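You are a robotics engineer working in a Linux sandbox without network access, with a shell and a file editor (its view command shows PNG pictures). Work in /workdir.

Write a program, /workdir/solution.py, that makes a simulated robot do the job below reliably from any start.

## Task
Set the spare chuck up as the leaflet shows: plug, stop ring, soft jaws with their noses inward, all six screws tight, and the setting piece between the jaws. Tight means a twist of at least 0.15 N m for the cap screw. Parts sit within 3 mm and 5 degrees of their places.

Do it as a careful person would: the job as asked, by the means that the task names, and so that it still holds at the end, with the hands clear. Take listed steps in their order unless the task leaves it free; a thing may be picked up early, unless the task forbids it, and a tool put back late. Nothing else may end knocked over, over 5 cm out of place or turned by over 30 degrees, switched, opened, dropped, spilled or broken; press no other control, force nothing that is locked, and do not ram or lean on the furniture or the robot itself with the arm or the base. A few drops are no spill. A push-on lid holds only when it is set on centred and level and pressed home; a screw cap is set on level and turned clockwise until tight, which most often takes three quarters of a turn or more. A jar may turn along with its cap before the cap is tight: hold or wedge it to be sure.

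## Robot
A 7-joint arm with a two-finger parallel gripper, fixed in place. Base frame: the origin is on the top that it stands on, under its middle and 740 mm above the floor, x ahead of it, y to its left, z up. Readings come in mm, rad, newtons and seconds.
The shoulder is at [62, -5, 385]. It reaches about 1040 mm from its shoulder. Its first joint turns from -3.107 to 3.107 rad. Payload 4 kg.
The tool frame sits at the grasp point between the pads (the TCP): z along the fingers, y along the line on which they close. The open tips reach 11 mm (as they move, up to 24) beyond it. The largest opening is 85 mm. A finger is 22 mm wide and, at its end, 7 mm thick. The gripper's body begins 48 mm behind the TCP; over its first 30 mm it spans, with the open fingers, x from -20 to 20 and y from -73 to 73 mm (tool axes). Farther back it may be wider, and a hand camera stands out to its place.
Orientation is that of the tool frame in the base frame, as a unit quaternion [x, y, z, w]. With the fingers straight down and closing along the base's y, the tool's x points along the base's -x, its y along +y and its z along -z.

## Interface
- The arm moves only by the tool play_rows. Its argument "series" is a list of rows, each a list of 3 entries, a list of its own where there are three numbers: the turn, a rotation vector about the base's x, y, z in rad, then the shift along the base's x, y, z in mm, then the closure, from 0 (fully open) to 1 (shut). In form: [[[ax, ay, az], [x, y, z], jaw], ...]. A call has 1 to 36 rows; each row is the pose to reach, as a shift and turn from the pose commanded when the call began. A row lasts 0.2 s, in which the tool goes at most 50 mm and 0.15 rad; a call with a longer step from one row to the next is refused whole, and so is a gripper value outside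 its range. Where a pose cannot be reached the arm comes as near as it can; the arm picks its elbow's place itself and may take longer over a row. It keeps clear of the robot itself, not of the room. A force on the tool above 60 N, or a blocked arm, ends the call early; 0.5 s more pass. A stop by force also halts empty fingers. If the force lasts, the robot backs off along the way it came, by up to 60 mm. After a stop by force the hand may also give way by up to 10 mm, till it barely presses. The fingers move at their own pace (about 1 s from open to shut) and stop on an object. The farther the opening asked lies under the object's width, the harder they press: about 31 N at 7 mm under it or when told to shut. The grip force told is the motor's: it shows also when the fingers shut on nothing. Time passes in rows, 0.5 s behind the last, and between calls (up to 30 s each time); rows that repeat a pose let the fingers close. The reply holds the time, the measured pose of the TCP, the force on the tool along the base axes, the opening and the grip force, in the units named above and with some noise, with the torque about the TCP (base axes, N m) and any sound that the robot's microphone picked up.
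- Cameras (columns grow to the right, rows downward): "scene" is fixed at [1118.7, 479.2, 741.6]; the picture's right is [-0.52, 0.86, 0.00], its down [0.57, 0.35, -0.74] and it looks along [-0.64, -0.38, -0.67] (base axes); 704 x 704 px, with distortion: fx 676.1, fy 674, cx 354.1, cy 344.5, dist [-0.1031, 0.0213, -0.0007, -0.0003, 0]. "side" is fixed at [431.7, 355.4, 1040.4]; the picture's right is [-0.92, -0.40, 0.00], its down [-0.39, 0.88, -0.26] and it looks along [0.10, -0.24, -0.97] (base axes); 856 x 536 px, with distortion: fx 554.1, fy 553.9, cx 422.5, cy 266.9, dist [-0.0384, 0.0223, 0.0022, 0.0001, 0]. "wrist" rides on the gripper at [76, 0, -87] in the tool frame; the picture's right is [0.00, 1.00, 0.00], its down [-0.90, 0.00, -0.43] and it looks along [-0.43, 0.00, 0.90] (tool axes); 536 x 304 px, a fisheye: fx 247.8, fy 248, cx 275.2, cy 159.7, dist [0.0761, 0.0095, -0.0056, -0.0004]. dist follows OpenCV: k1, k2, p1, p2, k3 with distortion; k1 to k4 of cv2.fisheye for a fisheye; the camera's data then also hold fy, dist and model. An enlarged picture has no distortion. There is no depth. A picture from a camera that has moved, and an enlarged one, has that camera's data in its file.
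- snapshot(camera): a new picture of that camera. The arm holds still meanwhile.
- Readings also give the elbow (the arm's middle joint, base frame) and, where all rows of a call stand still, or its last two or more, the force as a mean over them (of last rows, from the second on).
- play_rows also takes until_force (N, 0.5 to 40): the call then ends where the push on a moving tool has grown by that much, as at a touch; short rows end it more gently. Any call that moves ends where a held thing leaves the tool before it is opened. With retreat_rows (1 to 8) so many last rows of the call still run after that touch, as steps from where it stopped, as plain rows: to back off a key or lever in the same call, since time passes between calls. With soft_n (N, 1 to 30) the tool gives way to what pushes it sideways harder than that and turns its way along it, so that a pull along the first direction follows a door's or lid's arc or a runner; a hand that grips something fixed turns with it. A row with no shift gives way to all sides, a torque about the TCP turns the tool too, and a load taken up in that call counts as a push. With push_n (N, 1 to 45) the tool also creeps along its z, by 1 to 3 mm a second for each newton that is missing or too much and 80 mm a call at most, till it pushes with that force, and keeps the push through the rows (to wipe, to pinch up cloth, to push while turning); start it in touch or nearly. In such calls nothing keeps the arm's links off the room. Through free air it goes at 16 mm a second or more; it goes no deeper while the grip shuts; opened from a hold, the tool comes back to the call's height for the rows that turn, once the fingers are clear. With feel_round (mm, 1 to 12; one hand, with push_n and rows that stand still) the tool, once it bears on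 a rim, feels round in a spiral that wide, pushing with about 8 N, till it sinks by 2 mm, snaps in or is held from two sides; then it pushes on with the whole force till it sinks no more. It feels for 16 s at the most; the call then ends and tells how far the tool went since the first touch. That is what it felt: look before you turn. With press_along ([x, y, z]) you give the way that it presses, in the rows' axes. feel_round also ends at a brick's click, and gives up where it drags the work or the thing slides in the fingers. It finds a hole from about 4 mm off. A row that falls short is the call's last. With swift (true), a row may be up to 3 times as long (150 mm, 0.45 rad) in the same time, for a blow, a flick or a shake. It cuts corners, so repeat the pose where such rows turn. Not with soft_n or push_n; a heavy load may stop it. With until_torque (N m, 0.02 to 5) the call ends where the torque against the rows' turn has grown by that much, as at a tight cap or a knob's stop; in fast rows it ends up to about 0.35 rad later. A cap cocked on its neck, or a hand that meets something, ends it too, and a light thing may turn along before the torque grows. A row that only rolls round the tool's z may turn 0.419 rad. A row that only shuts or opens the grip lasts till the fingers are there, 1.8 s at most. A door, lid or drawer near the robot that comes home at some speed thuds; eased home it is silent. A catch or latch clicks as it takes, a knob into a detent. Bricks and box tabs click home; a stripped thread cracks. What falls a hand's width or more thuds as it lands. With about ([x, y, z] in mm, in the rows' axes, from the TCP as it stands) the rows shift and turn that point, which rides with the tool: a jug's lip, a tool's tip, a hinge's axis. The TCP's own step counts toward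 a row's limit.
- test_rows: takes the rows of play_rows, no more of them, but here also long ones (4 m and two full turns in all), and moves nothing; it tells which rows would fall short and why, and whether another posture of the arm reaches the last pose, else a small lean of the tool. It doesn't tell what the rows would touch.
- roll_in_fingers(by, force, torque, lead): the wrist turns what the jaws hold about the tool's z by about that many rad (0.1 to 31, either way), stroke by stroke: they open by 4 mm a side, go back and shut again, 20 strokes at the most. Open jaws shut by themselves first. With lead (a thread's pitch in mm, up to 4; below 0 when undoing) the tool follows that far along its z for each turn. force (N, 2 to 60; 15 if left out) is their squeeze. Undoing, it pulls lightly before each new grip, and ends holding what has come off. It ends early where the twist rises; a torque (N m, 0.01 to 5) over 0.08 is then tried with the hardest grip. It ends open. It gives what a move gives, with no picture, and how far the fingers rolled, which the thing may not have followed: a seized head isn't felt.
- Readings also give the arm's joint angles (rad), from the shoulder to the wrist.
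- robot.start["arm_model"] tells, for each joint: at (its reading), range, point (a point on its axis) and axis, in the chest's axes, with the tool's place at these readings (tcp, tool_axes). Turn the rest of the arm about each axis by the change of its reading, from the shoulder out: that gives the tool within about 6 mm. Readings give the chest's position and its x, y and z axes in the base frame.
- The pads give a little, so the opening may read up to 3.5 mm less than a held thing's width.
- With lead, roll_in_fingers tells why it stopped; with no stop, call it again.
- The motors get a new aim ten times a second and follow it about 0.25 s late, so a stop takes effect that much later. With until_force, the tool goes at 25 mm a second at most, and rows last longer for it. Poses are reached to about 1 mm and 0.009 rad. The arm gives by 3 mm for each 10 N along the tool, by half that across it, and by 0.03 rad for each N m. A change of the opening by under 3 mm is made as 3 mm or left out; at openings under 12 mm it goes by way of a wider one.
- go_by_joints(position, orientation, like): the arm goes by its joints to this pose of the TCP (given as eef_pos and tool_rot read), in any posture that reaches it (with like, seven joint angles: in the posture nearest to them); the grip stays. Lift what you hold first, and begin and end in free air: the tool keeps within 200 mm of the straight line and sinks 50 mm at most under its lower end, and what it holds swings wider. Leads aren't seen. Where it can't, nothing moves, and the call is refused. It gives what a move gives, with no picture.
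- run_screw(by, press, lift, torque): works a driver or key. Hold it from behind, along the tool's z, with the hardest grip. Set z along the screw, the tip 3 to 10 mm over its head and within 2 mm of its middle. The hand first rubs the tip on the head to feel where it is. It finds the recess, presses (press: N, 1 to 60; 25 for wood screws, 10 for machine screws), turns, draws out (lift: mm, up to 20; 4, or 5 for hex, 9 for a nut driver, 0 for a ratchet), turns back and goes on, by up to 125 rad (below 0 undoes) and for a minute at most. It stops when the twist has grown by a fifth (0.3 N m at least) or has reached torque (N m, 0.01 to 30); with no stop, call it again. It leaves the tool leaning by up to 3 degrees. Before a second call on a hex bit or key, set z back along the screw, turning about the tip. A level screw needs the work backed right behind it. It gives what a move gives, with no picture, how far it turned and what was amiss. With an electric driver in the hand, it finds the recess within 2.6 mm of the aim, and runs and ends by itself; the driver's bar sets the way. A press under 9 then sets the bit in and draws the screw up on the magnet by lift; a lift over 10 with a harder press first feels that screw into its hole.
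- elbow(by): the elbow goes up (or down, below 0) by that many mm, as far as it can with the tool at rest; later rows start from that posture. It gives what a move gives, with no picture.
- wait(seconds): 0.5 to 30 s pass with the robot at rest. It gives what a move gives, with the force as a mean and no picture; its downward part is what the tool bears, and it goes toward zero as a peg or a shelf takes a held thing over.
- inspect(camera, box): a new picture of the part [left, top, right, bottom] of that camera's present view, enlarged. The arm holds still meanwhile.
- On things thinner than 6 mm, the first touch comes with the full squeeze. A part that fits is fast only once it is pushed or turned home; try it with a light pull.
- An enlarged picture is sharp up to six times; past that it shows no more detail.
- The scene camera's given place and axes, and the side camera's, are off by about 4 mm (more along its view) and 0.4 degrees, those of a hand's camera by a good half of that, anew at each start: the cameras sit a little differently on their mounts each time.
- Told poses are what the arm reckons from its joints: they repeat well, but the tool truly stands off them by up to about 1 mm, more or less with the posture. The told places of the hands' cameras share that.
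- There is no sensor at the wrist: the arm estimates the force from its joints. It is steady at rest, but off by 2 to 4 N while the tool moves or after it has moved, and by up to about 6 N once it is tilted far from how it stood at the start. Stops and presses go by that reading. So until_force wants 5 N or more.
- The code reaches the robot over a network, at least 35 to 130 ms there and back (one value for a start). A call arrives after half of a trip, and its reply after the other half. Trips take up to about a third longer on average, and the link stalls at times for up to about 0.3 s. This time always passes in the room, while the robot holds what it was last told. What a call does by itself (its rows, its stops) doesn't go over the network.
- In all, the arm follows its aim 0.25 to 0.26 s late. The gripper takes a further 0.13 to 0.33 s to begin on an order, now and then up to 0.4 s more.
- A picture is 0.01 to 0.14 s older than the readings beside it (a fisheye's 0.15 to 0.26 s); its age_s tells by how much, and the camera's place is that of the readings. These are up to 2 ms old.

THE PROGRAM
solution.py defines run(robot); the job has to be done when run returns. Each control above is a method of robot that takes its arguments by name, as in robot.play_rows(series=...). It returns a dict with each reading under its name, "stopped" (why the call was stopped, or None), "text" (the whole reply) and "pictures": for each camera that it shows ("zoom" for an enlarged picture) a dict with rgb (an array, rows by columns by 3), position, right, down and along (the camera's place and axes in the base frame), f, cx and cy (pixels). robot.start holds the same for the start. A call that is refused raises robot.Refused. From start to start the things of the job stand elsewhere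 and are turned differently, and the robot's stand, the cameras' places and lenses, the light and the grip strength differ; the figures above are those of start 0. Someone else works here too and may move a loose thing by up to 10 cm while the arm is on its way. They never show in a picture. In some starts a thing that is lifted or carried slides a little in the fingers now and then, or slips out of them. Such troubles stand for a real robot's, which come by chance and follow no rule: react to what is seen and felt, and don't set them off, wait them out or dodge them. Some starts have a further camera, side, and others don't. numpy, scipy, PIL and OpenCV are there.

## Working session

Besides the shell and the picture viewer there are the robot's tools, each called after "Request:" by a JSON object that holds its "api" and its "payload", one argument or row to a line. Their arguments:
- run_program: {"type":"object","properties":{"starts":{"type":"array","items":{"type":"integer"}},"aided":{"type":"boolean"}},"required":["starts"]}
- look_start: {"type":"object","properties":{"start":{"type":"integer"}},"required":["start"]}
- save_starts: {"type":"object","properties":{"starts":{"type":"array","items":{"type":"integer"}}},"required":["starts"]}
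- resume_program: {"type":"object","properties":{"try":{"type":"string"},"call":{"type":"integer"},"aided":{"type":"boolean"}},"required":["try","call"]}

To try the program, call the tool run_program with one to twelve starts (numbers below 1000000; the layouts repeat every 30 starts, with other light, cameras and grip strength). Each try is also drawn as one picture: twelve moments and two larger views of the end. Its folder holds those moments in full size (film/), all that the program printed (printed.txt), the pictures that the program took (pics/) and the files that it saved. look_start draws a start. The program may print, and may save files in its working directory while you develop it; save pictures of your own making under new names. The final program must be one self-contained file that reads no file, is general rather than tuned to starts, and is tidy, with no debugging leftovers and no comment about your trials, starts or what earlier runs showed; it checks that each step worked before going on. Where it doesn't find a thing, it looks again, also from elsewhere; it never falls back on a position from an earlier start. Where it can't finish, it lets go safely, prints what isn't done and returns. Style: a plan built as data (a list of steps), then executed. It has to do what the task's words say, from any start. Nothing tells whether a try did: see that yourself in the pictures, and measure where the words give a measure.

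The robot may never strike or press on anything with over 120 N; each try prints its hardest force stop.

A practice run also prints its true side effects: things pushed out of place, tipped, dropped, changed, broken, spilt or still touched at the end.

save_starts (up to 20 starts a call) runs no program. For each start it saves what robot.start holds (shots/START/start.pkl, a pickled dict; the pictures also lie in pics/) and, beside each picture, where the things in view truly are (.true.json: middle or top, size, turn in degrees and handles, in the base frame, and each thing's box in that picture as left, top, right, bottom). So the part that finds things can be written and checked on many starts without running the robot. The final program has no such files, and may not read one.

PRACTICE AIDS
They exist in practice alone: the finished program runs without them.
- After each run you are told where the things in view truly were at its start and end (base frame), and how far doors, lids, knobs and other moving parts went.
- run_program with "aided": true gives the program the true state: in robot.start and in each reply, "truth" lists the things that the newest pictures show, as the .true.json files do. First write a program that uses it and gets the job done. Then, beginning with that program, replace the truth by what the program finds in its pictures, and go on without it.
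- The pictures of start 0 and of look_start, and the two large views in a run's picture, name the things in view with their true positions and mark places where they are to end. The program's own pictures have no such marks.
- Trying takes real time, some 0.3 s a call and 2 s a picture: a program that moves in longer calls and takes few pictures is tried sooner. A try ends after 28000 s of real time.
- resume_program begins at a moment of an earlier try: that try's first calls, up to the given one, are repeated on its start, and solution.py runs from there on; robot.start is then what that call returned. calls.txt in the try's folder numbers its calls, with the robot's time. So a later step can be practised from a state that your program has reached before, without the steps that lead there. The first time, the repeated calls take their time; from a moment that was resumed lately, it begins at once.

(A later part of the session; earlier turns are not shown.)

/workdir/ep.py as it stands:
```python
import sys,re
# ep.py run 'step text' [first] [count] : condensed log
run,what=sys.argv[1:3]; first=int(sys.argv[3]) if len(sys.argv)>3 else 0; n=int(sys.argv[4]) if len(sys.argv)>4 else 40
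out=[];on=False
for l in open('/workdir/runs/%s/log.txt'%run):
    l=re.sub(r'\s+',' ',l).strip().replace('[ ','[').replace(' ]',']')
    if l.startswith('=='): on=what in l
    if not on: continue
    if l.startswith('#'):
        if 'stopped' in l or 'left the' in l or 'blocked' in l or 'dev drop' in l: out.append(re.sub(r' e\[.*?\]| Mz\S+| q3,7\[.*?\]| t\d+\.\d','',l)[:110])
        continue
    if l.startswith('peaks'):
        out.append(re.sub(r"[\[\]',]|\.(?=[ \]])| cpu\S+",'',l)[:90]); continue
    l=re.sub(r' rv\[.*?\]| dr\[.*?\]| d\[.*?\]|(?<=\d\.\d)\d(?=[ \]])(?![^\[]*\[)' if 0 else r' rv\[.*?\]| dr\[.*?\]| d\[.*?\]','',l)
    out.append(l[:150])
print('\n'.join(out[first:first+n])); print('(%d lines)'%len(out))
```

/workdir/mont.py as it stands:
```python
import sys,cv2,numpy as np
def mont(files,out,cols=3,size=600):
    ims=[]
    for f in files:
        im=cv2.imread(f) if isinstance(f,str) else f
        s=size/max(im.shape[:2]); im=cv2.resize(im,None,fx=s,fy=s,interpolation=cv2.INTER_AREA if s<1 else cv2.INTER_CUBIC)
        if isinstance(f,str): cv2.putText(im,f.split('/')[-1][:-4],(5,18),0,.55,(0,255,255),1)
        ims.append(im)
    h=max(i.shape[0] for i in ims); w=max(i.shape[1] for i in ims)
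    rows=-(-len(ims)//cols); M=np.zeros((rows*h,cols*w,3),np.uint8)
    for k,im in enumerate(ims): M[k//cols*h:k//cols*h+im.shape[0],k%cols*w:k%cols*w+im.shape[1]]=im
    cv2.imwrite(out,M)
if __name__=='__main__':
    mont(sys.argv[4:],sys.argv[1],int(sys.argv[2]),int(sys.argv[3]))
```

Request:
{"api": "run_program", "payload": {
  "starts": [1,2,3,29,17,20,8,24]
}}

```text
start 1: the program ran to its end; ended at 926 s after 541 calls; force stops 0; side effects: none; picture: runs/020_start1/film.png
truly, at the start (base frame, mm): bore plug middle [873.0, 65.0, 15.0], turned -63.0 degrees; stop ring middle [784.0, -107.0, 8.0], turned -15.0 degrees; setting piece middle [206.0, -95.0, 20.0], turned -38.0 degrees; soft jaw middle [719.0, 101.0, 14.0], turned 28.0 degrees; soft jaw middle [676.0, 10.0, 14.0], turned 166.0 degrees; soft jaw middle [702.0, -116.0, 14.0], turned -5.0 degrees; cap screw middle [337.0, 133.0, 23.0], turned 0.0 degrees; cap screw middle [305.0, 133.0, 23.0], turned 0.0 degrees; cap screw middle [273.0, 133.0, 23.0], turned 0.0 degrees; cap screw middle [337.0, 97.0, 23.0], turned 0.0 degrees; cap screw middle [305.0, 97.0, 23.0], turned 0.0 degrees; cap screw middle [273.0, 97.0, 23.0], turned 0.0 degrees; leaflet middle [562.0, -273.0, 133.0], turned -175.0 degrees; t-handle hex key middle [320.0, -50.0, 64.0], turned 180.0 degrees; jaw blank carton middle [60.0, -355.0, 42.0], turned 175.0 degrees
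truly, at the end (base frame, mm): bore plug middle [520.0, -10.0, 69.0], turned 97.0 degrees; stop ring middle [520.0, -10.0, 78.0], turned -35.0 degrees; setting piece middle [206.0, -95.0, 20.0], turned -38.0 degrees; soft jaw middle [570.0, 19.0, 93.0], turned 30.0 degrees; soft jaw middle [470.0, 19.0, 93.0], turned 150.0 degrees; soft jaw middle [520.0, -68.0, 93.0], turned -90.0 degrees; cap screw middle [520.0, -56.0, 95.0], turned -5.0 degrees; cap screw middle [480.0, 13.0, 95.0], turned 141.0 degrees; cap screw middle [584.0, 27.0, 95.0], turned 163.0 degrees; cap screw middle [456.0, 27.0, 95.0], turned -71.0 degrees; cap screw middle [520.0, -84.0, 95.0], turned -93.0 degrees; cap screw middle [560.0, 13.0, 95.0], turned -79.0 degrees; leaflet middle [562.0, -273.0, 133.0], turned -175.0 degrees; t-handle hex key middle [320.0, -50.0, 64.0], turned 180.0 degrees
Trying to put the plug in the bore: the plug slipped out of the fingers.
Trying to put in screw 1: the screw slipped out of the fingers.
Trying to put in screw 2: the screw slipped out of the fingers.
Trying to put in screw 3: the screw slipped out of the fingers.
Trying to put in screw 3: the screw slipped out of the fingers.
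Trying to put in screw 3: the screw slipped out of the fingers.
Trying to put in screw 3: the screw slipped out of the fingers.
Trying to put in screw 4: the screw slipped out of the fingers.
Trying to put in screw 4: the screw slipped out of the fingers.
The chuck is set up.

start 2: the program ran to its end; ended at 654 s after 345 calls; force stops 0; side effects: jaw screw is still touched; picture: runs/020_start2/film.png
truly, at the start (base frame, mm): bore plug middle [559.0, 652.0, 15.0], turned 72.0 degrees; stop ring middle [667.0, 495.0, 8.0], turned 16.0 degrees; setting piece middle [194.0, 60.0, 20.0], turned 26.0 degrees; soft jaw middle [444.0, 521.0, 14.0], turned 68.0 degrees; soft jaw middle [541.0, 516.0, 14.0], turned -134.0 degrees; soft jaw middle [592.0, 386.0, 14.0], turned -31.0 degrees; cap screw middle [180.0, 297.0, 23.0], turned 45.0 degrees; cap screw middle [157.0, 274.0, 23.0], turned 45.0 degrees; cap screw middle [134.0, 252.0, 23.0], turned 45.0 degrees; cap screw middle [205.0, 271.0, 23.0], turned 45.0 degrees; cap screw middle [182.0, 249.0, 23.0], turned 45.0 degrees; cap screw middle [160.0, 226.0, 23.0], turned 45.0 degrees; t-handle hex key middle [297.0, 155.0, 64.0], turned -135.0 degrees; leaflet middle [636.0, 169.0, 133.0], turned -139.0 degrees
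truly, at the end (base frame, mm): bore plug middle [410.0, 325.0, 69.0], turned -140.0 degrees; stop ring middle [410.0, 325.0, 78.0], turned -14.0 degrees; setting piece middle [194.0, 60.0, 20.0], turned 26.0 degrees; soft jaw middle [451.0, 284.0, 93.0], turned -45.0 degrees; soft jaw middle [425.0, 381.0, 93.0], turned 75.0 degrees; soft jaw middle [354.0, 310.0, 93.0], turned -165.0 degrees; cap screw middle [151.0, 303.0, 17.0], turned 18.0 degrees; cap screw middle [156.0, 272.0, 23.0], turned 43.0 degrees; cap screw middle [211.0, 196.0, 5.0], turned 115.0 degrees; cap screw middle [463.0, 273.0, 95.0], turned 4.0 degrees; cap screw middle [164.0, 226.0, 76.0], turned -135.0 degrees; cap screw middle [450.0, 301.0, 111.0], turned -50.0 degrees; t-handle hex key middle [297.0, 155.0, 64.0], turned -135.0 degrees
Trying to put in screw 1: the screw slipped out of the fingers.
Trying to put in screw 2: the screw slipped out of the fingers.
Trying to put in screw 2: the screw slipped out of the fingers.
Trying to put in screw 2: the screw slipped out of the fingers.
Trying to put in screw 3: the screw slipped out of the fingers.
Trying to put in screw 3: the screw does not go into its place.
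Trying to put in screw 3: there is no free way for the hand.
Trying to put in screw 3: there is no free way for the hand.
Trying to put in screw 3: there is no free way for the hand.
Trying to put in screw 3: there is no free way for the hand.
Trying to put in screw 3: there is no free way for the hand.
Trying to put in screw 3: there is no free way for the hand.
Not done: put in screw 3; put in screw 4; put in screw 5; put in screw 6; take the hand clear

start 3: the program ran to its end; ended at 348 s after 225 calls; force stops 0; side effects: none; picture: runs/020_start3/film.png
truly, at the start (base frame, mm): bore plug middle [208.0, -250.0, 15.0], turned 175.0 degrees; stop ring middle [175.0, -19.0, 8.0], turned 30.0 degrees; setting piece middle [840.0, -76.0, 20.0], turned 154.0 degrees; soft jaw middle [283.0, -213.0, 14.0], turned 179.0 degrees; soft jaw middle [366.0, -248.0, 14.0], turned 18.0 degrees; soft jaw middle [322.0, 7.0, 14.0], turned -150.0 degrees; cap screw middle [663.0, -233.0, 23.0], turned 180.0 degrees; cap screw middle [695.0, -233.0, 23.0], turned 180.0 degrees; cap screw middle [727.0, -233.0, 23.0], turned 180.0 degrees; cap screw middle [663.0, -197.0, 23.0], turned 180.0 degrees; cap screw middle [695.0, -197.0, 23.0], turned 180.0 degrees; cap screw middle [727.0, -197.0, 23.0], turned 180.0 degrees
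truly, at the end (base frame, mm): bore plug middle [480.0, -90.0, 69.0], turned -145.0 degrees; stop ring middle [480.0, -90.0, 78.0], turned 7.0 degrees; setting piece middle [840.0, -76.0, 20.0], turned 154.0 degrees; soft jaw middle [480.0, -32.0, 93.0], turned 90.0 degrees; soft jaw middle [530.0, -119.0, 93.0], turned -30.0 degrees; soft jaw middle [430.0, -119.0, 93.0], turned -150.0 degrees; cap screw middle [520.0, -113.0, 95.0], turned -169.0 degrees; cap screw middle [480.0, -44.0, 95.0], turned -169.0 degrees; cap screw middle [440.0, -113.0, 95.0], turned 165.0 degrees; cap screw middle [544.0, -127.0, 95.0], turned -180.0 degrees; cap screw middle [480.0, -16.0, 95.0], turned 178.0 degrees; cap screw middle [416.0, -127.0, 95.0], turned -162.0 degrees; t-handle hex key middle [680.0, -50.0, 64.0], turned 0.0 degrees; leaflet middle [518.0, 160.0, 133.0], turned -4.0 degrees
Trying to put in screw 1: the screw slipped out of the fingers.
The chuck is set up.

start 29: the program ran to its end; ended at 468 s after 262 calls; force stops 0; side effects: none; picture: runs/020_start29/film.png
truly, at the start (base frame, mm): bore plug middle [78.0, -813.0, 15.0], turned -69.0 degrees; stop ring middle [-28.0, -780.0, 8.0], turned -55.0 degrees; setting piece middle [-39.0, -209.0, 20.0], turned -123.0 degrees; soft jaw middle [148.0, -686.0, 14.0], turned -12.0 degrees; soft jaw middle [3.0, -671.0, 14.0], turned 77.0 degrees; soft jaw middle [-88.0, -691.0, 14.0], turned -85.0 degrees; cap screw middle [133.0, -337.0, 23.0], turned -90.0 degrees; cap screw middle [133.0, -305.0, 23.0], turned -90.0 degrees; cap screw middle [133.0, -273.0, 23.0], turned -90.0 degrees; cap screw middle [97.0, -337.0, 23.0], turned -90.0 degrees; cap screw middle [97.0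, -305.0, 23.0], turned -90.0 degrees; cap screw middle [97.0, -273.0, 23.0], turned -90.0 degrees; t-handle hex key middle [-50.0, -320.0, 64.0], turned 90.0 degrees; leaflet middle [-329.0, -469.0, 133.0], turned 88.0 degrees
truly, at the end (base frame, mm): bore plug middle [-10.0, -520.0, 69.0], turned 138.0 degrees; stop ring middle [-10.0, -520.0, 78.0], turned -85.0 degrees; setting piece middle [-39.0, -209.0, 20.0], turned -123.0 degrees; soft jaw middle [-68.0, -520.0, 93.0], turned 180.0 degrees; soft jaw middle [19.0, -570.0, 93.0], turned -60.0 degrees; soft jaw middle [19.0, -470.0, 93.0], turned 60.0 degrees; cap screw middle [27.0, -584.0, 95.0], turned -86.0 degrees; cap screw middle [-84.0, -520.0, 95.0], turned -118.0 degrees; cap screw middle [27.0, -456.0, 95.0], turned -90.0 degrees; cap screw middle [13.0, -560.0, 95.0], turned -78.0 degrees; cap screw middle [-56.0, -520.0, 95.0], turned -27.0 degrees; cap screw middle [13.0, -480.0, 95.0], turned -106.0 degrees; t-handle hex key middle [-50.0, -320.0, 64.0], turned 90.0 degrees; leaflet middle [-329.0, -469.0, 133.0], turned 88.0 degrees
Trying to put in screw 3: the screw slipped out of the fingers.
The chuck is set up.

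start 17: the program ran to its end; ended at 428 s after 282 calls; force stops 0; side effects: none; picture: runs/020_start17/film.png
truly, at the start (base frame, mm): bore plug middle [208.0, -277.0, 15.0], turned 126.0 degrees; stop ring middle [161.0, -201.0, 8.0], turned 2.0 degrees; setting piece middle [829.0, -80.0, 20.0], turned 156.0 degrees; soft jaw middle [337.0, -224.0, 14.0], turned -158.0 degrees; soft jaw middle [303.0, -136.0, 14.0], turned -62.0 degrees; soft jaw middle [260.0, 0.0, 14.0], turned 164.0 degrees; cap screw middle [663.0, -233.0, 23.0], turned 180.0 degrees; cap screw middle [695.0, -233.0, 23.0], turned 180.0 degrees; cap screw middle [727.0, -233.0, 23.0], turned 180.0 degrees; cap screw middle [663.0, -197.0, 23.0], turned 180.0 degrees; cap screw middle [695.0, -197.0, 23.0], turned 180.0 degrees; cap screw middle [727.0, -197.0, 23.0], turned 180.0 degrees; t-handle hex key middle [680.0, -50.0, 64.0], turned 0.0 degrees; leaflet middle [363.0, 164.0, 133.0], turned -2.0 degrees
truly, at the end (base frame, mm): bore plug middle [480.0, -90.0, 69.0], turned 167.0 degrees; stop ring middle [480.0, -90.0, 78.0], turned 30.0 degrees; setting piece middle [829.0, -80.0, 20.0], turned 156.0 degrees; soft jaw middle [480.0, -32.0, 93.0], turned 90.0 degrees; soft jaw middle [530.0, -119.0, 93.0], turned -30.0 degrees; soft jaw middle [430.0, -119.0, 93.0], turned -150.0 degrees; cap screw middle [520.0, -113.0, 95.0], turned 149.0 degrees; cap screw middle [480.0, -44.0, 95.0], turned 156.0 degrees; cap screw middle [480.0, -16.0, 95.0], turned 179.0 degrees; cap screw middle [544.0, -127.0, 95.0], turned 175.0 degrees; cap screw middle [440.0, -113.0, 95.0], turned 176.0 degrees; cap screw middle [416.0, -127.0, 95.0], turned -151.0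 degrees; t-handle hex key middle [680.0, -50.0, 64.0], turned 0.0 degrees; leaflet middle [363.0, 164.0, 133.0], turned -2.0 degrees
Trying to put in screw 3: the screw slipped out of the fingers.
Trying to put in screw 3: the fingers did not get hold of the screw.
Trying to put in screw 5: the screw slipped out of the fingers.
The chuck is set up.

start 20: the program ran to its end; ended at 419 s after 266 calls; force stops 0; side effects: none; picture: runs/020_start20/film.png
truly, at the start (base frame, mm): bore plug middle [850.0, 143.0, 15.0], turned -3.0 degrees; stop ring middle [877.0, 7.0, 8.0], turned -20.0 degrees; setting piece middle [193.0, -91.0, 20.0], turned 3.0 degrees; soft jaw middle [614.0, 150.0, 14.0], turned 40.0 degrees; soft jaw middle [712.0, 25.0, 14.0], turned -180.0 degrees; soft jaw middle [703.0, -61.0, 14.0], turned -56.0 degrees; cap screw middle [337.0, 133.0, 23.0], turned 0.0 degrees; cap screw middle [302.0, 164.0, 5.0], turned 93.0 degrees; cap screw middle [273.0, 133.0, 23.0], turned 0.0 degrees; cap screw middle [337.0, 97.0, 23.0], turned 0.0 degrees; cap screw middle [305.0, 97.0, 23.0], turned 0.0 degrees; cap screw middle [273.0, 97.0, 23.0], turned 0.0 degrees; t-handle hex key middle [320.0, -50.0, 64.0], turned 180.0 degrees
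truly, at the end (base frame, mm): bore plug middle [520.0, -10.0, 69.0], turned 158.0 degrees; stop ring middle [520.0, -10.0, 78.0], turned 164.0 degrees; setting piece middle [193.0, -91.0, 20.0], turned 3.0 degrees; soft jaw middle [570.0, 19.0, 93.0], turned 30.0 degrees; soft jaw middle [470.0, 19.0, 93.0], turned 150.0 degrees; soft jaw middle [520.0, -68.0, 93.0], turned -90.0 degrees; cap screw middle [337.0, 133.0, 23.0], turned 0.0 degrees; cap screw middle [302.0, 164.0, 5.0], turned 93.0 degrees; cap screw middle [272.0, 123.0, 25.0], turned 91.0 degrees; cap screw middle [337.0, 97.0, 23.0], turned 0.0 degrees; cap screw middle [758.0, -48.0, 5.0], turned -23.0 degrees; cap screw middle [560.0, 13.0, 95.0], turned -24.0 degrees; t-handle hex key middle [320.0, -50.0, 64.0], turned 180.0 degrees
Trying to put in screw 2: the screw slipped out of the fingers.
Trying to put in screw 2: the screw slipped out of the fingers.
Trying to put in screw 2: the screw slipped out of the fingers.
Trying to put in screw 2: the screw slipped out of the fingers.
Trying to put in screw 2: the fingers did not get hold of the screw.
Trying to put in screw 2: the fingers did not get hold of the screw.
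Trying to put in screw 2: the fingers did not get hold of the screw.
Trying to put in screw 2: the fingers did not get hold of the screw.
Not done: put in screw 2; put in screw 3; put in screw 4; put in screw 5; put in screw 6; take the hand clear

start 8: the program ran to its end; ended at 671 s after 374 calls; force stops 0; side effects: none; picture: runs/020_start8/film.png
truly, at the start (base frame, mm): bore plug middle [856.0, 107.0, 15.0], turned 5.0 degrees; stop ring middle [826.0, -80.0, 8.0], turned 25.0 degrees; setting piece middle [164.0, 54.0, 20.0], turned 1.0 degrees; soft jaw middle [611.0, 130.0, 14.0], turned -20.0 degrees; soft jaw middle [742.0, 71.0, 14.0], turned -166.0 degrees; soft jaw middle [695.0, -87.0, 14.0], turned -40.0 degrees; cap screw middle [426.0, 173.0, 5.0], turned 19.0 degrees; cap screw middle [305.0, 133.0, 23.0], turned 0.0 degrees; cap screw middle [273.0, 133.0, 23.0], turned 0.0 degrees; cap screw middle [337.0, 97.0, 23.0], turned 0.0 degrees; cap screw middle [305.0, 97.0, 23.0], turned 0.0 degrees; cap screw middle [273.0, 97.0, 23.0], turned 0.0 degrees
truly, at the end (base frame, mm): bore plug middle [520.0, -10.0, 69.0], turned -174.0 degrees; stop ring middle [520.0, -10.0, 78.0], turned 1.0 degrees; setting piece middle [164.0, 54.0, 20.0], turned 1.0 degrees; soft jaw middle [520.0, -68.0, 93.0], turned -90.0 degrees; soft jaw middle [570.0, 19.0, 93.0], turned 30.0 degrees; soft jaw middle [470.0, 19.0, 93.0], turned 150.0 degrees; cap screw middle [456.0, 27.0, 95.0], turned -111.0 degrees; cap screw middle [306.0, 131.0, 23.0], turned 10.0 degrees; cap screw middle [296.0, 118.0, 25.0], turned 5.0 degrees; cap screw middle [480.0, 13.0, 95.0], turned 0.0 degrees; cap screw middle [584.0, 27.0, 95.0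], turned -12.0 degrees; cap screw middle [560.0, 13.0, 95.0], turned -26.0 degrees; t-handle hex key middle [320.0, -50.0, 64.0], turned 180.0 degrees; leaflet middle [539.0, -321.0, 133.0], turned -178.0 degrees
Trying to put in screw 2: the screw slipped out of the fingers.
Trying to put in screw 5: the fingers did not get hold of the screw.
Trying to put in screw 5: the fingers did not get hold of the screw.
Trying to put in screw 5: the fingers did not get hold of the screw.
Trying to put in screw 5: the fingers did not get hold of the screw.
Trying to put in screw 5: the fingers did not get hold of the screw.
Trying to put in screw 5: the fingers did not get hold of the screw.
Trying to put in screw 5: the fingers did not get hold of the screw.
Trying to put in screw 5: the fingers did not get hold of the screw.
Not done: put in screw 5; put in screw 6; take the hand clear

start 24: the program ran to its end; ended at 606 s after 355 calls; force stops 0; side effects: none; picture: runs/020_start24/film.png
truly, at the start (base frame, mm): bore plug middle [460.0, 715.0, 15.0], turned 56.0 degrees; stop ring middle [650.0, 590.0, 8.0], turned 159.0 degrees; setting piece middle [185.0, 118.0, 20.0], turned 14.0 degrees; soft jaw middle [332.0, 624.0, 14.0], turned 31.0 degrees; soft jaw middle [483.0, 573.0, 14.0], turned -105.0 degrees; soft jaw middle [563.0, 509.0, 14.0], turned 16.0 degrees; cap screw middle [109.0, 368.0, 23.0], turned 45.0 degrees; cap screw middle [86.0, 345.0, 23.0], turned 45.0 degrees; cap screw middle [64.0, 322.0, 23.0], turned 45.0 degrees; cap screw middle [134.0, 342.0, 23.0], turned 45.0 degrees; cap screw middle [112.0, 320.0, 23.0], turned 45.0 degrees; cap screw middle [89.0, 297.0, 23.0], turned 45.0 degrees; t-handle hex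 key middle [226.0, 226.0, 64.0], turned -135.0 degrees; leaflet middle [497.0, 223.0, 133.0], turned -131.0 degrees
truly, at the end (base frame, mm): bore plug middle [339.0, 396.0, 69.0], turned -137.0 degrees; stop ring middle [339.0, 395.0, 78.0], turned 43.0 degrees; setting piece middle [185.0, 118.0, 20.0], turned 14.0 degrees; soft jaw middle [381.0, 355.0, 93.0], turned -45.0 degrees; soft jaw middle [354.0, 452.0, 93.0], turned 75.0 degrees; soft jaw middle [283.0, 381.0, 93.0], turned -165.0 degrees; cap screw middle [109.0, 368.0, 23.0], turned 45.0 degrees; cap screw middle [86.0, 345.0, 23.0], turned 45.0 degrees; cap screw middle [39.0, 385.0, 5.0], turned 20.0 degrees; cap screw middle [134.0, 342.0, 23.0], turned 45.0 degrees; cap screw middle [492.0, 493.0, 5.0], turned 56.0 degrees; cap screw middle [76.0, 301.0, 25.0], turned 89.0 degrees; leaflet middle [497.0, 223.0, 133.0], turned -131.0 degrees; t-handle hex key middle [226.0, 226.0, 64.0], turned -135.0 degrees
Trying to put the stop ring on the plug: the stop ring slipped out of the fingers.
Trying to set soft jaw 1, nose inward: the soft jaw slipped out of the fingers.
Trying to put in screw 1: the screw slipped out of the fingers.
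Trying to put in screw 1: the robot refused go_by_joints: it found no way there; nothing moved.
Trying to put in screw 1: the screw slipped out of the fingers.
Trying to put in screw 1: the robot refused go_by_joints: it found no way there; nothing moved.
Trying to put in screw 1: the screw slipped out of the fingers.
Trying to put in screw 1: the screw does not go into its place.
Trying to put in screw 1: the screw does not go into its place.
Trying to put in screw 1: the screw does not go into its place.
Not done: put in screw 1; put in screw 2; put in screw 3; put in screw 4; put in screw 5; put in screw 6; take
```

```bash
cd /workdir; python3 ep.py 020_start8 'screw 5' 0 45; echo; python3 ep.py 020_start20 'screw 2' 0 200 | grep -v peaks | tail -n 52
```

```text
== put in screw 5 (call 222, t 387, wall 304)
peaks TOPPLED9 533 -31 92 0.37 500 16 86 0.34 596 37 17 0.33 494 -15 77 0.31
peaks SCREW_IN_BLOCK 520 65 106 0.53 520 10 122 0.36 450 47 46 0.23 590 47 46 0.23
o061 level_fit SCREW q0.31 at [521.04 76.49 73.87] TOPPLED9<-SCREW_IN_BLOCK 0.53 cpu0.1
o062 leaning_fit SCREW q0.75 at [522.9 56.74 70.57] SCREW_IN_BLOCK<-SCREW_IN_BLOCK 0.53 cpu0.1
o063 level_fit SCREW q0.42 at [516.63 -33.4 89.87] TOPPLED9<-SCREW_IN_BLOCK 0.36 cpu0.1
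o064 leaning_fit SCREW q0.76 at [516.1 -7.85 87.52] SCREW_IN_BLOCK<-SCREW_IN_BLOCK 0.36 cpu1.0
plan SCREW_IN_BLOCK w13 [521.9 10.3 135.3] yaw72 tilt2 -> SCREW_IN_BLOCK [520. -56. 78.] drop7 cpu3.2
o065 examine SCREW q0.41 at [514.92 -19.34 88.2]
o066 level_fit SCREW q0.00 at [548.97 13.76 85.87] TOPPLED9<-SCREW_IN_BLOCK 1.76 cpu0.3
o067 leaning_fit SCREW q0.30 at [518.37 -15.3 89.21] TOPPLED9<-SCREW_IN_BLOCK 1.76 cpu1.0
peaks TOPPLED9 491 -8 77 0.38 551 -6 86 0.38 483 13 118 0.35 458 25 118 0.34
peaks SCREW_IN_BLOCK 486 12 147 0.82 553 12 142 0.72 465 23 142 0.66 575 23 142 0.51
o069 level_fit SCREW q0.24 at [465.02 -69.64 73.87] TOPPLED9<-SCREW_IN_BLOCK 0.41 cpu0.1
o070 leaning_fit SCREW q0.78 at [461.22 -44.29 71.03] SCREW_IN_BLOCK<-SCREW_IN_BLOCK 0.41 cpu0.9
plan SCREW_IN_BLOCK w13 [471.3 -36.5 120.6] yaw-142 tilt-1 -> SCREW_IN_BLOCK [520. -56. 78.] drop7 cpu0.9
o071 examine SCREW q0.19 at [463.36 -39.21 71.31]
o072 level_fit SCREW q0.25 at [460.81 -69.43 73.87] TOPPLED9<-SCREW_IN_BLOCK 1.78 cpu0.3
o073 leaning_fit SCREW q0.80 at [464.82 -44.03 71.12] SCREW_IN_BLOCK<-SCREW_IN_BLOCK 1.78 cpu1.0
plan SCREW_IN_BLOCK w13 [477. -31.5 119.5] yaw-134 tilt0 -> SCREW_IN_BLOCK [520. -56. 78.] drop7 cpu0.7
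Trying to put in screw 5: the fingers did not get hold of the screw.
== put in screw 5 (call 242, t 440, wall 344)
peaks TOPPLED9 551 -8 86 0.45 489 -6 86 0.44 327 -70 47 0.42 457 23 118 0.40
peaks SCREW_IN_BLOCK 480 5 142 0.72 459 18 142 0.68 567 18 142 0.51 564 -42 105 0.51
o075 level_fit SCREW q0.21 at [597.86 -29.07 73.87] TOPPLED9<-SCREW_IN_BLOCK 0.51 cpu0.2
o076 leaning_fit SCREW q0.76 at [576.91 -39.42 71.13] SCREW_IN_BLOCK<-SCREW_IN_BLOCK 0.51 cpu0.9
plan SCREW_IN_BLOCK w13 [562.7 -42.5 120.2] yaw-168 tilt-2 -> SCREW_IN_BLOCK [520. -56. 78.] drop7 cpu0.3
o077 examine SCREW q0.60 at [587.16 -40.67 71.48]
o078 level_fit SCREW q0.24 at [593.16 -54.36 73.87] TOPPLED9<-SCREW_IN_BLOCK 1.76 cpu0.3
o079 leaning_fit SCREW q0.47 at [548.66 -39.82 109.47] TOPPLED9<-SCREW_IN_BLOCK 1.76 cpu0.9
plan SCREW_IN_BLOCK w13 [587.2 -40.7 120.4] yaw-179 tilt0 -> SCREW_IN_BLOCK [520. -56. 78.] drop7 cpu0.2
o080 examine SCREW q0.51 at [592.6 -42.6 71.48]
o081 level_fit SCREW q0.20 at [594.51 -54.69 73.87] TOPPLED9<-SCREW_IN_BLOCK 1.60 cpu0.4
o082 leaning_fit SCREW q0.80 at [577.36 -41.22 71.26] SCREW_IN_BLOCK<-SCREW_IN_BLOCK 1.60 cpu1.0
plan SCREW_IN_BLOCK w13 [595.7 -43.1 119.3] yaw-186 tilt1 -> SCREW_IN_BLOCK [520. -56. 78.] drop7 cpu0.5
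Trying to put in screw 5: the fingers did not get hold of the screw.
== put in screw 5 (call 257, t 466, wall 365)
peaks TOPPLED9 489 -7 86 0.49 546 -7 77 0.47 551 -7 86 0.46 504 14 77 0.37
peaks SCREW_IN_BLOCK 564 5 142 0.72 585 16 142 0.62 496 5 142 0.53 530 -54 142 0.44
o084 level_fit SCREW q0.00 at [578.24 9.88 73.87] TOPPLED9<-TOPPLED9 0.47 cpu0.2
o085 leaning_fit SCREW q0.65 at [576.21 1.16 104.46] TOPPLED9<-TOPPLED9 0.47 cpu1.1
o086 level_fit SCREW q0.00 at [502.13 19.84 82.87] TOPPLED9<-TOPPLED9 0.49 cpu0.2
o087 leaning_fit SCREW q0.48 at [503.74 -11.56 124.25] TOPPLED9<-TOPPLED9 0.49 cpu1.3
o088 level_fit SCREW q0.48 at [524.74 -84.6 110.87] TOPPLED9<-SCREW_IN_BLOCK 0.44 cpu0.2
o089 leaning_fit SCREW q0.84 at [521.53 -55.83 107.52] SCREW_IN_BLOCK<-SCREW_IN_BLOCK 0.44 cpu0.1
(164 lines)

plan SCREW_IN_BLOCK w13 [305.6 131.9 54.9] yaw-151 tilt-0 -> SCREW_IN_BLOCK [585. 26. 79.] drop7 cpu0.2
o066 examine SCREW q0.54 at [302.9 124.96 5.99]
o067 level_fit SCREW q0.73 at [271.02 126.26 25.87] TOPPLED9<-SCREW_IN_BLOCK 0.90 cpu0.3
o068 leaning_fit SCREW q0.86 at [272.11 126.01 25.62] TOPPLED9<-SCREW_IN_BLOCK 0.90 cpu0.1
plan TOPPLED9 w13 [309.6 121.7 51.3] yaw-187 tilt42 -> SCREW_IN_BLOCK [585. 26. 79.] drop14 cpu0.7
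o069 examine SCREW q0.62 at [276.1 128.47 26.8]
o070 level_fit SCREW q0.65 at [276.27 128.5 26.87] TOPPLED9<-TOPPLED9 1.86 cpu0.3
o071 leaning_fit SCREW q0.82 at [277.12 123.73 25.66] TOPPLED9<-TOPPLED9 1.86 cpu0.1
plan TOPPLED9 w13 [314.8 119. 50.9] yaw-187 tilt43 -> SCREW_IN_BLOCK [585. 26. 79.] drop14 cpu0.6
Trying to put in screw 2: the fingers did not get hold of the screw.
== put in screw 2 (call 218, t 358, wall 298)
o072 search SCREW q0.10 at [272.26 92.97 5.99]
o073 search SCREW q0.28 at [278.31 133.86 5.98]
o074 search SCREW q0.23 at [309.63 98.51 6.01]
o075 search SCREW q0.30 at [309.11 132.01 5.99]
o077 level_fit SCREW q0.73 at [266.23 125.16 25.87] TOPPLED9<-TOPPLED9 0.63 cpu0.2
o078 leaning_fit SCREW q0.90 at [267.16 125.2 25.52] TOPPLED9<-TOPPLED9 0.63 cpu0.1
plan TOPPLED9 w13 [304.9 123.9 51.2] yaw-182 tilt42 -> SCREW_IN_BLOCK [585. 26. 79.] drop14 cpu0.5
o079 examine SCREW q0.58 at [269.93 119.69 26.69]
o080 level_fit SCREW q0.51 at [270.67 128.42 26.87] TOPPLED9<-TOPPLED9 1.90 cpu0.3
o081 leaning_fit SCREW q0.83 at [271.91 123.59 25.63] TOPPLED9<-TOPPLED9 1.90 cpu0.1
plan TOPPLED9 w13 [309.9 122.4 50.8] yaw-182 tilt43 -> SCREW_IN_BLOCK [585. 26. 79.] drop14 cpu0.6
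Trying to put in screw 2: the fingers did not get hold of the screw.
== put in screw 2 (call 233, t 378, wall 315)
o082 search SCREW q0.11 at [272.89 93.08 5.99]
o083 search SCREW q0.41 at [277.74 133.28 5.98]
o084 search SCREW q0.32 at [309.42 98.19 6.01]
o085 search SCREW q0.16 at [310.78 132.42 5.99]
o087 level_fit SCREW q0.71 at [262.76 123.57 25.87] TOPPLED9<-TOPPLED9 0.67 cpu0.2
o088 leaning_fit SCREW q0.89 at [263.66 123.67 25.49] TOPPLED9<-TOPPLED9 0.67 cpu0.1
plan TOPPLED9 w13 [301.4 124.9 51.1] yaw-178 tilt42 -> SCREW_IN_BLOCK [585. 26. 79.] drop14 cpu0.6
o089 examine SCREW q0.68 at [267.67 122.56 26.65]
o090 level_fit SCREW q0.68 at [265.96 122.53 25.87] TOPPLED9<-TOPPLED9 1.89 cpu0.3
o091 leaning_fit SCREW q0.88 at [268.32 122.61 25.67] TOPPLED9<-TOPPLED9 1.89 cpu0.1
plan TOPPLED9 w13 [306.3 124. 50.9] yaw-178 tilt43 -> SCREW_IN_BLOCK [585. 26. 79.] drop14 cpu0.6
Trying to put in screw 2: the fingers did not get hold of the screw.
== put in screw 2 (call 248, t 398, wall 332)
o092 search SCREW q0.11 at [270.98 93.48 5.99]
o093 search SCREW q0.30 at [277.75 133.77 5.98]
o094 search SCREW q0.30 at [309.6 98.42 6.01]
o095 search SCREW q0.14 at [310.51 132.66 5.99]
o097 level_fit SCREW q0.69 at [260.14 123.75 25.87] TOPPLED9<-TOPPLED9 0.64 cpu0.2
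o098 leaning_fit SCREW q0.88 at [261.11 123.85 25.71] TOPPLED9<-TOPPLED9 0.64 cpu0.1
plan TOPPLED9 w13 [298.8 126. 51.3] yaw-177 tilt42 -> SCREW_IN_BLOCK [585. 26. 79.] drop14 cpu0.6
o099 examine SCREW q0.52 at [265.67 122.7 26.88]
o100 level_fit SCREW q0.60 at [264.5 118.47 26.87] TOPPLED9<-TOPPLED9 1.88 cpu0.3
o101 leaning_fit SCREW q0.81 at [266.19 122.57 25.83] TOPPLED9<-TOPPLED9 1.88 cpu0.1
plan TOPPLED9 w13 [304.1 124.9 51.] yaw-177 tilt43 -> SCREW_IN_BLOCK [585. 26. 79.] drop14 cpu0.7
Trying to put in screw 2: the fingers did not get hold of the screw.
Not done: put in screw 2; put in screw 3; put in screw 4; put in screw 5; put in screw 6; take the hand clear
wall 350.6676721572876 cpu 55.090116518
(124 lines)
```

```bash
cd /workdir && grep -A7 "o091 leaning" runs/020_start20/log.txt | cut -c1-200; echo; python3 ep.py 020_start8 'screw 2' 0 45 | grep -v peaks;  python3 ep.py 020_start8 'screw 3' 0 45 | grep -v peaks; python3 ep.py 020_start8 'screw 4' 0 45 | grep -v peaks; python3 mont.py tmp/m.png 3 420 runs/020_start20/o088* runs/020_start20/o091* runs/020_start20/o098*
```

```text
  o091 leaning_fit SCREW q0.88 at [268.32 122.61  25.67] rv[-1.5 80.6  1.8] d[ 4.69 -1.    0.  ] dr[-0.   0.7  0.2] TOPPLED9<-TOPPLED9 1.89 cpu0.1
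  plan TOPPLED9 w13 [306.3 124.   50.9] yaw-178 tilt43 -> SCREW_IN_BLOCK [585.  26.  79.] drop14 cpu0.6
    #245 t394.0 play10 [305.9 124.   51.2] yaw-178 tilt43 e[-0.4 -0.   0.3] F[-1.4, -1.2, 0.0] Mz0.07 w21.7 q3,7[-0.  -0.1]  
    #246 t395.3 play1 [306.1 124.   51.3] yaw-178 tilt43 e[-0.2 -0.   0.4] F[-1.2, -1.1, 0.5] Mz0.09 w0.0 q3,7[-0.  -0.1]  
    #247 t396.7 play1 [306.1 124.   51.3] yaw-178 tilt43 e[-0.2 -0.   0.4] F[-1.3, -1.2, 0.1] Mz0.08 w22.0 q3,7[-0.  -0.1]  
    #248 t397.8 play2 [337.  125.3  84.6] yaw-178 tilt42 e[0.2 0.1 0.6] F[-2.2, -0.6, -0.8] Mz-0.09 w22.0 q3,7[-0.  -0.1]  
Trying to put in screw 2: the fingers did not get hold of the screw.
== put in screw 2  (call 248, t 398, wall 332)

== put in screw 2 (call 129, t 245, wall 182)
plan SCREW_IN_BLOCK w13 [271.4 132.6 54.9] yaw-180 tilt0 -> SCREW_IN_BLOCK [584. 27. 78.] drop7 cpu0.1
o028 examine SCREW q0.78 at [272.75 132.8 6.01]
plan SCREW_IN_BLOCK w13 [272.8 132.8 54.9] yaw-181 tilt-0 -> SCREW_IN_BLOCK [584. 27. 78.] drop7 cpu0.2
DEV DROP at [295. 138. 67.]
Trying to put in screw 2: the screw slipped out of the fingers.
== put in screw 2 (call 141, t 262, wall 191)
o029 search SCREW q0.13 at [271.86 91.85 6.02]
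o030 search SCREW q0.30 at [277.75 134.38 6.01]
o032 level_fit SCREW q0.67 at [437.89 161.45 3.87] TOPPLED9<-TOPPLED9 0.58 cpu0.2
o033 leaning_fit SCREW q0.66 at [437.65 161.25 3.82] TOPPLED9<-TOPPLED9 0.58 cpu1.0
o034 level_fit SCREW q0.00 at [306.18 130.53 25.87] TOPPLED9<-SCREW_IN_BLOCK 0.43 cpu0.2
o035 leaning_fit SCREW q0.80 at [296.05 137.73 55.37] TOPPLED9<-SCREW_IN_BLOCK 0.43 cpu1.0
plan TOPPLED9 None cpu0.0
plan SCREW_IN_BLOCK w13 [303.5 96.7 54.9] yaw-165 tilt0 -> SCREW_IN_BLOCK [584. 27. 78.] drop7 cpu0.2
o036 examine SCREW q0.76 at [304.69 96.84 6.]
plan SCREW_IN_BLOCK w13 [304.7 96.8 54.9] yaw-163 tilt-0 -> SCREW_IN_BLOCK [584. 27. 78.] drop7 cpu0.1
o037 check_hold SCREW q0.73 at [582.6 27.18 118.47]
o038 confirm SCREW q0.78 at [584.38 26.49 78.92] gap 1.2
(21 lines)
== put in screw 3 (call 165, t 295, wall 224)
plan TOPPLED9 None cpu0.0
plan SCREW_IN_BLOCK w13 [335.5 96.7 54.9] yaw-180 tilt0 -> SCREW_IN_BLOCK [480. 13. 78.] drop7 cpu0.2
o039 examine SCREW q0.80 at [336.71 96.95 5.99]
plan SCREW_IN_BLOCK w13 [336.7 97. 54.9] yaw-180 tilt-0 -> SCREW_IN_BLOCK [480. 13. 78.] drop7 cpu0.2
o040 check_hold SCREW q0.81 at [478.85 13.07 119.22]
o041 confirm SCREW q0.85 at [479.95 13.22 79.1] gap 0.9
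(7 lines)
== put in screw 4 (call 181, t 316, wall 243)
plan TOPPLED9 None cpu0.0
plan SCREW_IN_BLOCK w13 [335.4 132.7 54.9] yaw-180 tilt0 -> SCREW_IN_BLOCK [455. 27. 78.] drop7 cpu0.2
o042 examine SCREW q0.23 at [343.84 131.56 5.98]
o043 search SCREW q0.10 at [271.72 91.6 6.02]
o044 search SCREW q0.11 at [277.52 130.48 6.01]
o045 search SCREW q0.10 at [303.14 91.89 6.]
o046 search SCREW q0.70 at [305.45 132.58 6.]
push ('[282.2 154.7 48.9] yaw-150 tilt-0', array([295., 133., 49.])) cpu1.8
#195 play6 [290.5 138.2 49.5] yaw-150 tilt-0 F[-3.2, 1.1, 0.5] w0.0 stopped in row 6: the force on the tool ch
o047 search SCREW q0.24 at [272.8 98.58 6.02]
o048 search SCREW q0.23 at [272.7 131.72 6.01]
o049 search SCREW q0.38 at [303.55 96.51 6.]
o050 search SCREW q0.42 at [305.35 130.11 6.]
o051 search SCREW q0.27 at [333.74 97.13 5.99]
o052 search SCREW q0.29 at [334.58 133.44 5.98]
o054 level_fit SCREW q0.61 at [437.09 160.73 3.87] TOPPLED9<-TOPPLED9 0.59 cpu0.2
o055 leaning_fit SCREW q0.77 at [437.09 161.04 3.75] TOPPLED9<-TOPPLED9 0.59 cpu0.1
plan TOPPLED9 w13 [409.7 187.6 28.8] yaw-44 tilt43 -> SCREW_IN_BLOCK [455. 27. 78.] drop14 cpu1.1
o056 examine SCREW q0.74 at [436.93 162.2 4.64]
o057 level_fit SCREW q0.76 at [438.13 161.03 3.87] TOPPLED9<-TOPPLED9 1.77 cpu0.3
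plan TOPPLED9 w13 [408.9 189.9 27.6] yaw-45 tilt46 -> SCREW_IN_BLOCK [455. 27. 78.] drop14 cpu1.1
o058 check_hold SCREW q0.82 at [456.13 27.27 118.97]
o059 confirm SCREW q0.80 at [455.08 26.82 78.66] gap 0.5
(26 lines)
```

View /workdir/tmp/m.png

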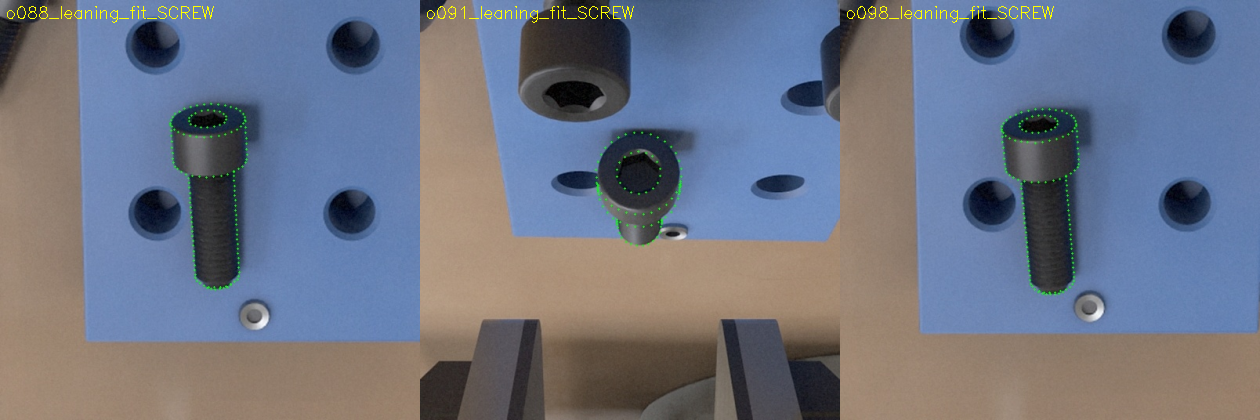

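```bash
cd /workdir && python3 ep.py 020_start2 'screw 2' 0 200 | grep -v "peaks\|search SCREW q0.[0-5]" | tail -n 14; python3 ep.py 020_start2 'screw 3' 0 200 | grep -v "peaks\|search SCREW q0.[0-5]" | head -n 48
```

```text
plan SCREW_IN_BLOCK w13 [205.4 271.8 54.9] yaw-135 tilt-0 -> SCREW_IN_BLOCK [463. 273. 78.] drop7 cpu0.2
DEV DROP at [342. 229. 50.]
Trying to put in screw 2: the screw slipped out of the fingers.
== put in screw 2 (call 209, t 391, wall 320)
o065 level_fit SCREW q0.32 at [367.22 217.75 3.87] TOPPLED9<-SCREW_IN_BLOCK 0.48 cpu0.1
o066 leaning_fit SCREW q0.84 at [343.86 228.77 0.26] SCREW_IN_BLOCK<-SCREW_IN_BLOCK 0.48 cpu0.1
plan SCREW_IN_BLOCK w13 [341.7 229.9 49.1] yaw-118 tilt0 -> SCREW_IN_BLOCK [463. 273. 78.] drop7 cpu0.4
o067 examine SCREW q0.81 at [342.31 229.45 0.27]
o068 level_fit SCREW q0.29 at [370.25 221.7 3.87] TOPPLED9<-SCREW_IN_BLOCK 1.84 cpu0.3
o069 leaning_fit SCREW q0.78 at [342.38 229.57 -0.01] SCREW_IN_BLOCK<-SCREW_IN_BLOCK 1.84 cpu0.1
plan SCREW_IN_BLOCK w13 [342.3 229.5 49.2] yaw-120 tilt0 -> SCREW_IN_BLOCK [463. 273. 78.] drop7 cpu0.4
o070 check_hold SCREW q0.77 at [461.78 272.1 119.17]
o071 confirm SCREW q0.77 at [462.58 272.81 77.84] gap 0.6
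(54 lines)
== put in screw 3 (call 233, t 429, wall 347)
plan TOPPLED9 None cpu0.1
plan TOPPLED9 None cpu0.0
plan SCREW_IN_BLOCK None cpu0.9
plan SCREW_IN_BLOCK w13 [180.2 296.7 54.9] yaw-136 tilt0 -> SCREW_IN_BLOCK [423. 370. 78.] drop7 cpu0.2
o072 examine SCREW q0.80 at [180.21 297.4 5.98]
plan SCREW_IN_BLOCK w13 [180.2 297.4 54.9] yaw-135 tilt-0 -> SCREW_IN_BLOCK [423. 370. 78.] drop7 cpu0.2
DEV DROP at [184. 299. 46.]
Trying to put in screw 3: the screw slipped out of the fingers.
== put in screw 3 (call 245, t 448, wall 358)
o079 level_fit SCREW q0.69 at [225.05 205.31 3.87] TOPPLED9<-TOPPLED9 0.58 cpu0.2
o080 leaning_fit SCREW q0.77 at [225.09 205.3 3.93] TOPPLED9<-TOPPLED9 0.58 cpu0.1
o081 level_fit SCREW q0.27 at [129.04 290.12 3.87] TOPPLED9<-TOPPLED9 0.33 cpu0.2
o082 leaning_fit SCREW q0.86 at [151.23 303.81 33.16] TOPPLED9<-TOPPLED9 0.33 cpu1.0
plan TOPPLED9 None cpu0.0
plan TOPPLED9 None cpu0.1
plan TOPPLED9 None cpu0.0
plan SCREW_IN_BLOCK None cpu0.9
push ('[136.9 288.9 26.8] yaw-120 tilt-0', array([167., 341., 27.])) cpu14.4
#258 play9 [137. 288.6 38.] yaw-120 tilt0 F[-1.1, 0.4, 1.0] w0.0 stopped in row 9: the force on the tool chang
o089 level_fit SCREW q0.00 at [185.17 291.09 3.87] TOPPLED9<-TOPPLED9 0.32 cpu0.2
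o090 leaning_fit SCREW q0.84 at [151.4 303.71 32.85] TOPPLED9<-TOPPLED9 0.32 cpu1.0
plan TOPPLED9 None cpu0.0
push ('[276.7 200.8 29.] yaw-50 tilt18', array([246., 175., 29.])) cpu12.2
o092 level_fit SCREW q0.59 at [226.2 202.58 3.87] TOPPLED9<-TOPPLED9 0.68 cpu0.2
o093 leaning_fit SCREW q0.68 at [226.22 202.46 3.55] TOPPLED9<-TOPPLED9 0.68 cpu1.1
o094 level_fit SCREW q0.67 at [261.84 179.14 3.87] TOPPLED9<-SCREW_IN_BLOCK 0.59 cpu0.2
o095 leaning_fit SCREW q0.78 at [261.43 178.93 3.79] TOPPLED9<-SCREW_IN_BLOCK 0.59 cpu0.1
plan TOPPLED9 w33 [254.2 165.5 28.8] yaw-208 tilt-18 -> TOPPLED9 [531. 471. 4.] drop0 cpu1.7
o096 examine SCREW q0.55 at [261.9 179.9 4.6]
o097 level_fit SCREW q0.51 at [261.87 179.91 4.87] TOPPLED9<-TOPPLED9 1.78 cpu0.4
o098 leaning_fit SCREW q0.75 at [261.59 179.58 3.81] TOPPLED9<-TOPPLED9 1.78 cpu0.1
plan TOPPLED9 w33 [254.5 166.3 28.9] yaw-208 tilt-18 -> TOPPLED9 [531. 471. 4.] drop0 cpu1.5
o099 check_hold SCREW q0.66 at [530.78 470.65 13.43]
plan TOPPLED9 w13 [539.5 438.1 28.6] yaw-256 tilt30 -> SCREW_IN_BLOCK [160. 226. 6.] drop4 cpu1.0
o100 examine SCREW q0.82 at [531.78 473.96 3.87]
o101 level_fit SCREW q0.81 at [531.78 473.97 3.87] TOPPLED9<-TOPPLED9 2.00 cpu0.2
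plan TOPPLED9 w13 [539.8 440.7 28.6] yaw-257 tilt30 -> SCREW_IN_BLOCK [160. 226. 6.] drop4 cpu1.0
o102 check_hold SCREW q0.82 at [153.76 237.22 26.89]
o103 check_hold SCREW q0.76 at [155.51 234.1 35.9]
o104 check_hold SCREW q0.75 at [156.7 232.67 37.33]
o105 check_hold SCREW q0.73 at [156.62 232.46 41.54]
o106 check_hold SCREW q0.80 at [155.07 235.51 39.32]
o107 check_hold SCREW q0.80 at [158.83 233.7 47.3]
o108 check_hold SCREW q0.78 at [158.64 233.54 49.91]
Trying to put in screw 3: the screw does not go into its place.
== put in screw 3 (call 341, t 654, wall 549)
Trying to put in screw 3: there is no free way for the hand.
```

```bash
cd /workdir && python3 ep.py 020_start24 'screw 1' 0 200 | grep -v "peaks\|search SCREW q0.[0-5]\|level_fit" | tail -n 62 | head -n 50
```

```text
o043 leaning_fit SCREW q0.66 at [490.21 509.02 3.8] TOPPLED9<-TOPPLED9 2.00 cpu1.0
plan TOPPLED9 w13 [500.6 476.8 28.6] yaw-73 tilt-30 -> SCREW_IN_BLOCK [91. 296. 6.] drop4 cpu0.9
o044 check_hold SCREW q0.64 at [93.61 295.86 35.03]
#208 play6 [71.2 295.3 57.2] yaw0 tilt55 F[2.1, -1.7, 1.1] w12.9 stopped in row 5: the force on the tool chang
o045 check_hold SCREW q0.69 at [93.25 297.56 35.45]
#212 play6 [72.4 295.4 58.7] yaw0 tilt50 F[0.2, -2.5, 0.6] w12.9 stopped in row 5: the force on the tool chang
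o046 check_hold SCREW q0.65 at [94.01 295.56 34.96]
#216 play6 [70.8 296.9 63.3] yaw0 tilt49 F[-0.6, -0.6, -0.8] w12.9 stopped in row 3: the force on the tool cha
o047 check_hold SCREW q0.65 at [92.88 295.71 34.91]
#220 play6 [72.7 297.2 58.8] yaw0 tilt49 F[1.8, 0.7, 1.2] w12.9 stopped in row 5: the force on the tool change
o048 check_hold SCREW q0.67 at [92.14 297.97 34.32]
#224 play6 [71.4 295.3 59.2] yaw0 tilt48 F[1.5, -1.4, 1.5] w12.9 stopped in row 5: the force on the tool chang
o049 check_hold SCREW q0.59 at [93.73 296.13 33.79]
#228 play6 [71.4 295.7 58.9] yaw1 tilt49 F[1.6, -0.3, 1.1] w12.9 stopped in row 5: the force on the tool chang
o050 check_hold SCREW q0.63 at [95.41 296.97 34.31]
#232 play6 [66.8 296.5 64.1] yaw1 tilt49 F[-0.7, 0.3, 1.3] w12.9 stopped in row 3: the force on the tool chang
Trying to put in screw 1: the screw does not go into its place.
== put in screw 1 (call 233, t 409, wall 339)
o051 check_hold SCREW q0.68 at [503.52 506.73 15.52]
plan TOPPLED9 w13 [486.4 477.9 28.6] yaw-120 tilt-30 -> SCREW_IN_BLOCK [91. 296. 6.] drop4 cpu0.9
o052 examine SCREW q0.61 at [506.37 503.07 3.87]
o054 leaning_fit SCREW q0.77 at [506.02 503.06 3.91] TOPPLED9<-TOPPLED9 2.00 cpu0.1
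plan TOPPLED9 w13 [493.2 472.6 30.1] yaw-113 tilt-27 -> SCREW_IN_BLOCK [91. 296. 6.] drop4 cpu1.2
o055 check_hold SCREW q0.69 at [92.22 296.35 34.94]
#260 play6 [69.8 295.5 57.5] yaw0 tilt55 F[2.2, -1.7, 1.5] w11.6 stopped in row 4: the force on the tool chang
o056 check_hold SCREW q0.54 at [93.38 295.31 34.42]
#264 play6 [70.5 296.9 57.6] yaw0 tilt55 F[-0.4, 1.0, 1.4] w11.6 stopped in row 5: the force on the tool chang
o057 check_hold SCREW q0.70 at [100.76 295.9 35.16]
#268 play6 [70.4 295.9 59.7] yaw0 tilt50 F[2.1, -0.2, 1.3] w11.6 stopped in row 5: the force on the tool chang
o058 check_hold SCREW q0.62 at [84.33 296.96 33.7]
#272 play6 [68.3 299. 59.7] yaw0 tilt50 F[1.2, -0.8, 0.5] w11.6 stopped in row 5: the force on the tool change
o059 check_hold SCREW q0.64 at [79.79 298.55 34.33]
#276 play6 [67.2 297.6 62.4] yaw1 tilt51 F[1.1, -1.2, 1.3] w11.2 stopped in row 4: the force on the tool chang
o060 check_hold SCREW q0.56 at [88.1 294.73 33.84]
#280 play6 [69.7 297.3 60.8] yaw-0 tilt52 F[-0.1, 0.1, 1.3] w11.2 stopped in row 4: the force on the tool chan
o061 check_hold SCREW q0.62 at [109.89 297.05 34.22]
#284 play6 [67.2 297.7 63.1] yaw0 tilt44 F[0.2, -0.1, 0.9] w11.2 stopped in row 5: the force on the tool chang
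Trying to put in screw 1: the screw does not go into its place.
== put in screw 1 (call 285, t 490, wall 414)
o062 check_hold SCREW q0.61 at [507.22 481.56 18.26]
plan TOPPLED9 w13 [480.8 507.9 27.9] yaw-45 tilt38 -> SCREW_IN_BLOCK [91. 296. 6.] drop4 cpu1.3
o063 examine SCREW q0.77 at [509.05 480.18 3.87]
plan TOPPLED9 w13 [482.6 505.6 27.9] yaw-44 tilt38 -> SCREW_IN_BLOCK [91. 296. 6.] drop4 cpu1.4
o065 check_hold SCREW q0.88 at [95.84 293.18 32.43]
#311 play6 [75.8 305.1 66.5] yaw-210 tilt-36 F[-0.6, -0.3, -0.8] w13.2 stopped in row 4: the force on the tool
o066 check_hold SCREW q0.82 at [91.41 296.24 35.46]
#315 play6 [74.8 305.6 66.2] yaw-210 tilt-36 F[0.4, 0.2, 2.8] w13.2 stopped in row 4: the force on the tool ch
o067 check_hold SCREW q0.81 at [90.3 296.46 35.22]
#319 play6 [77.2 304.2 65.8] yaw-210 tilt-35 F[-1.1, -0.6, 1.3] w13.2 stopped in row 4: the force on the tool 
o068 check_hold SCREW q0.80 at [92.21 295.42 34.52]
```

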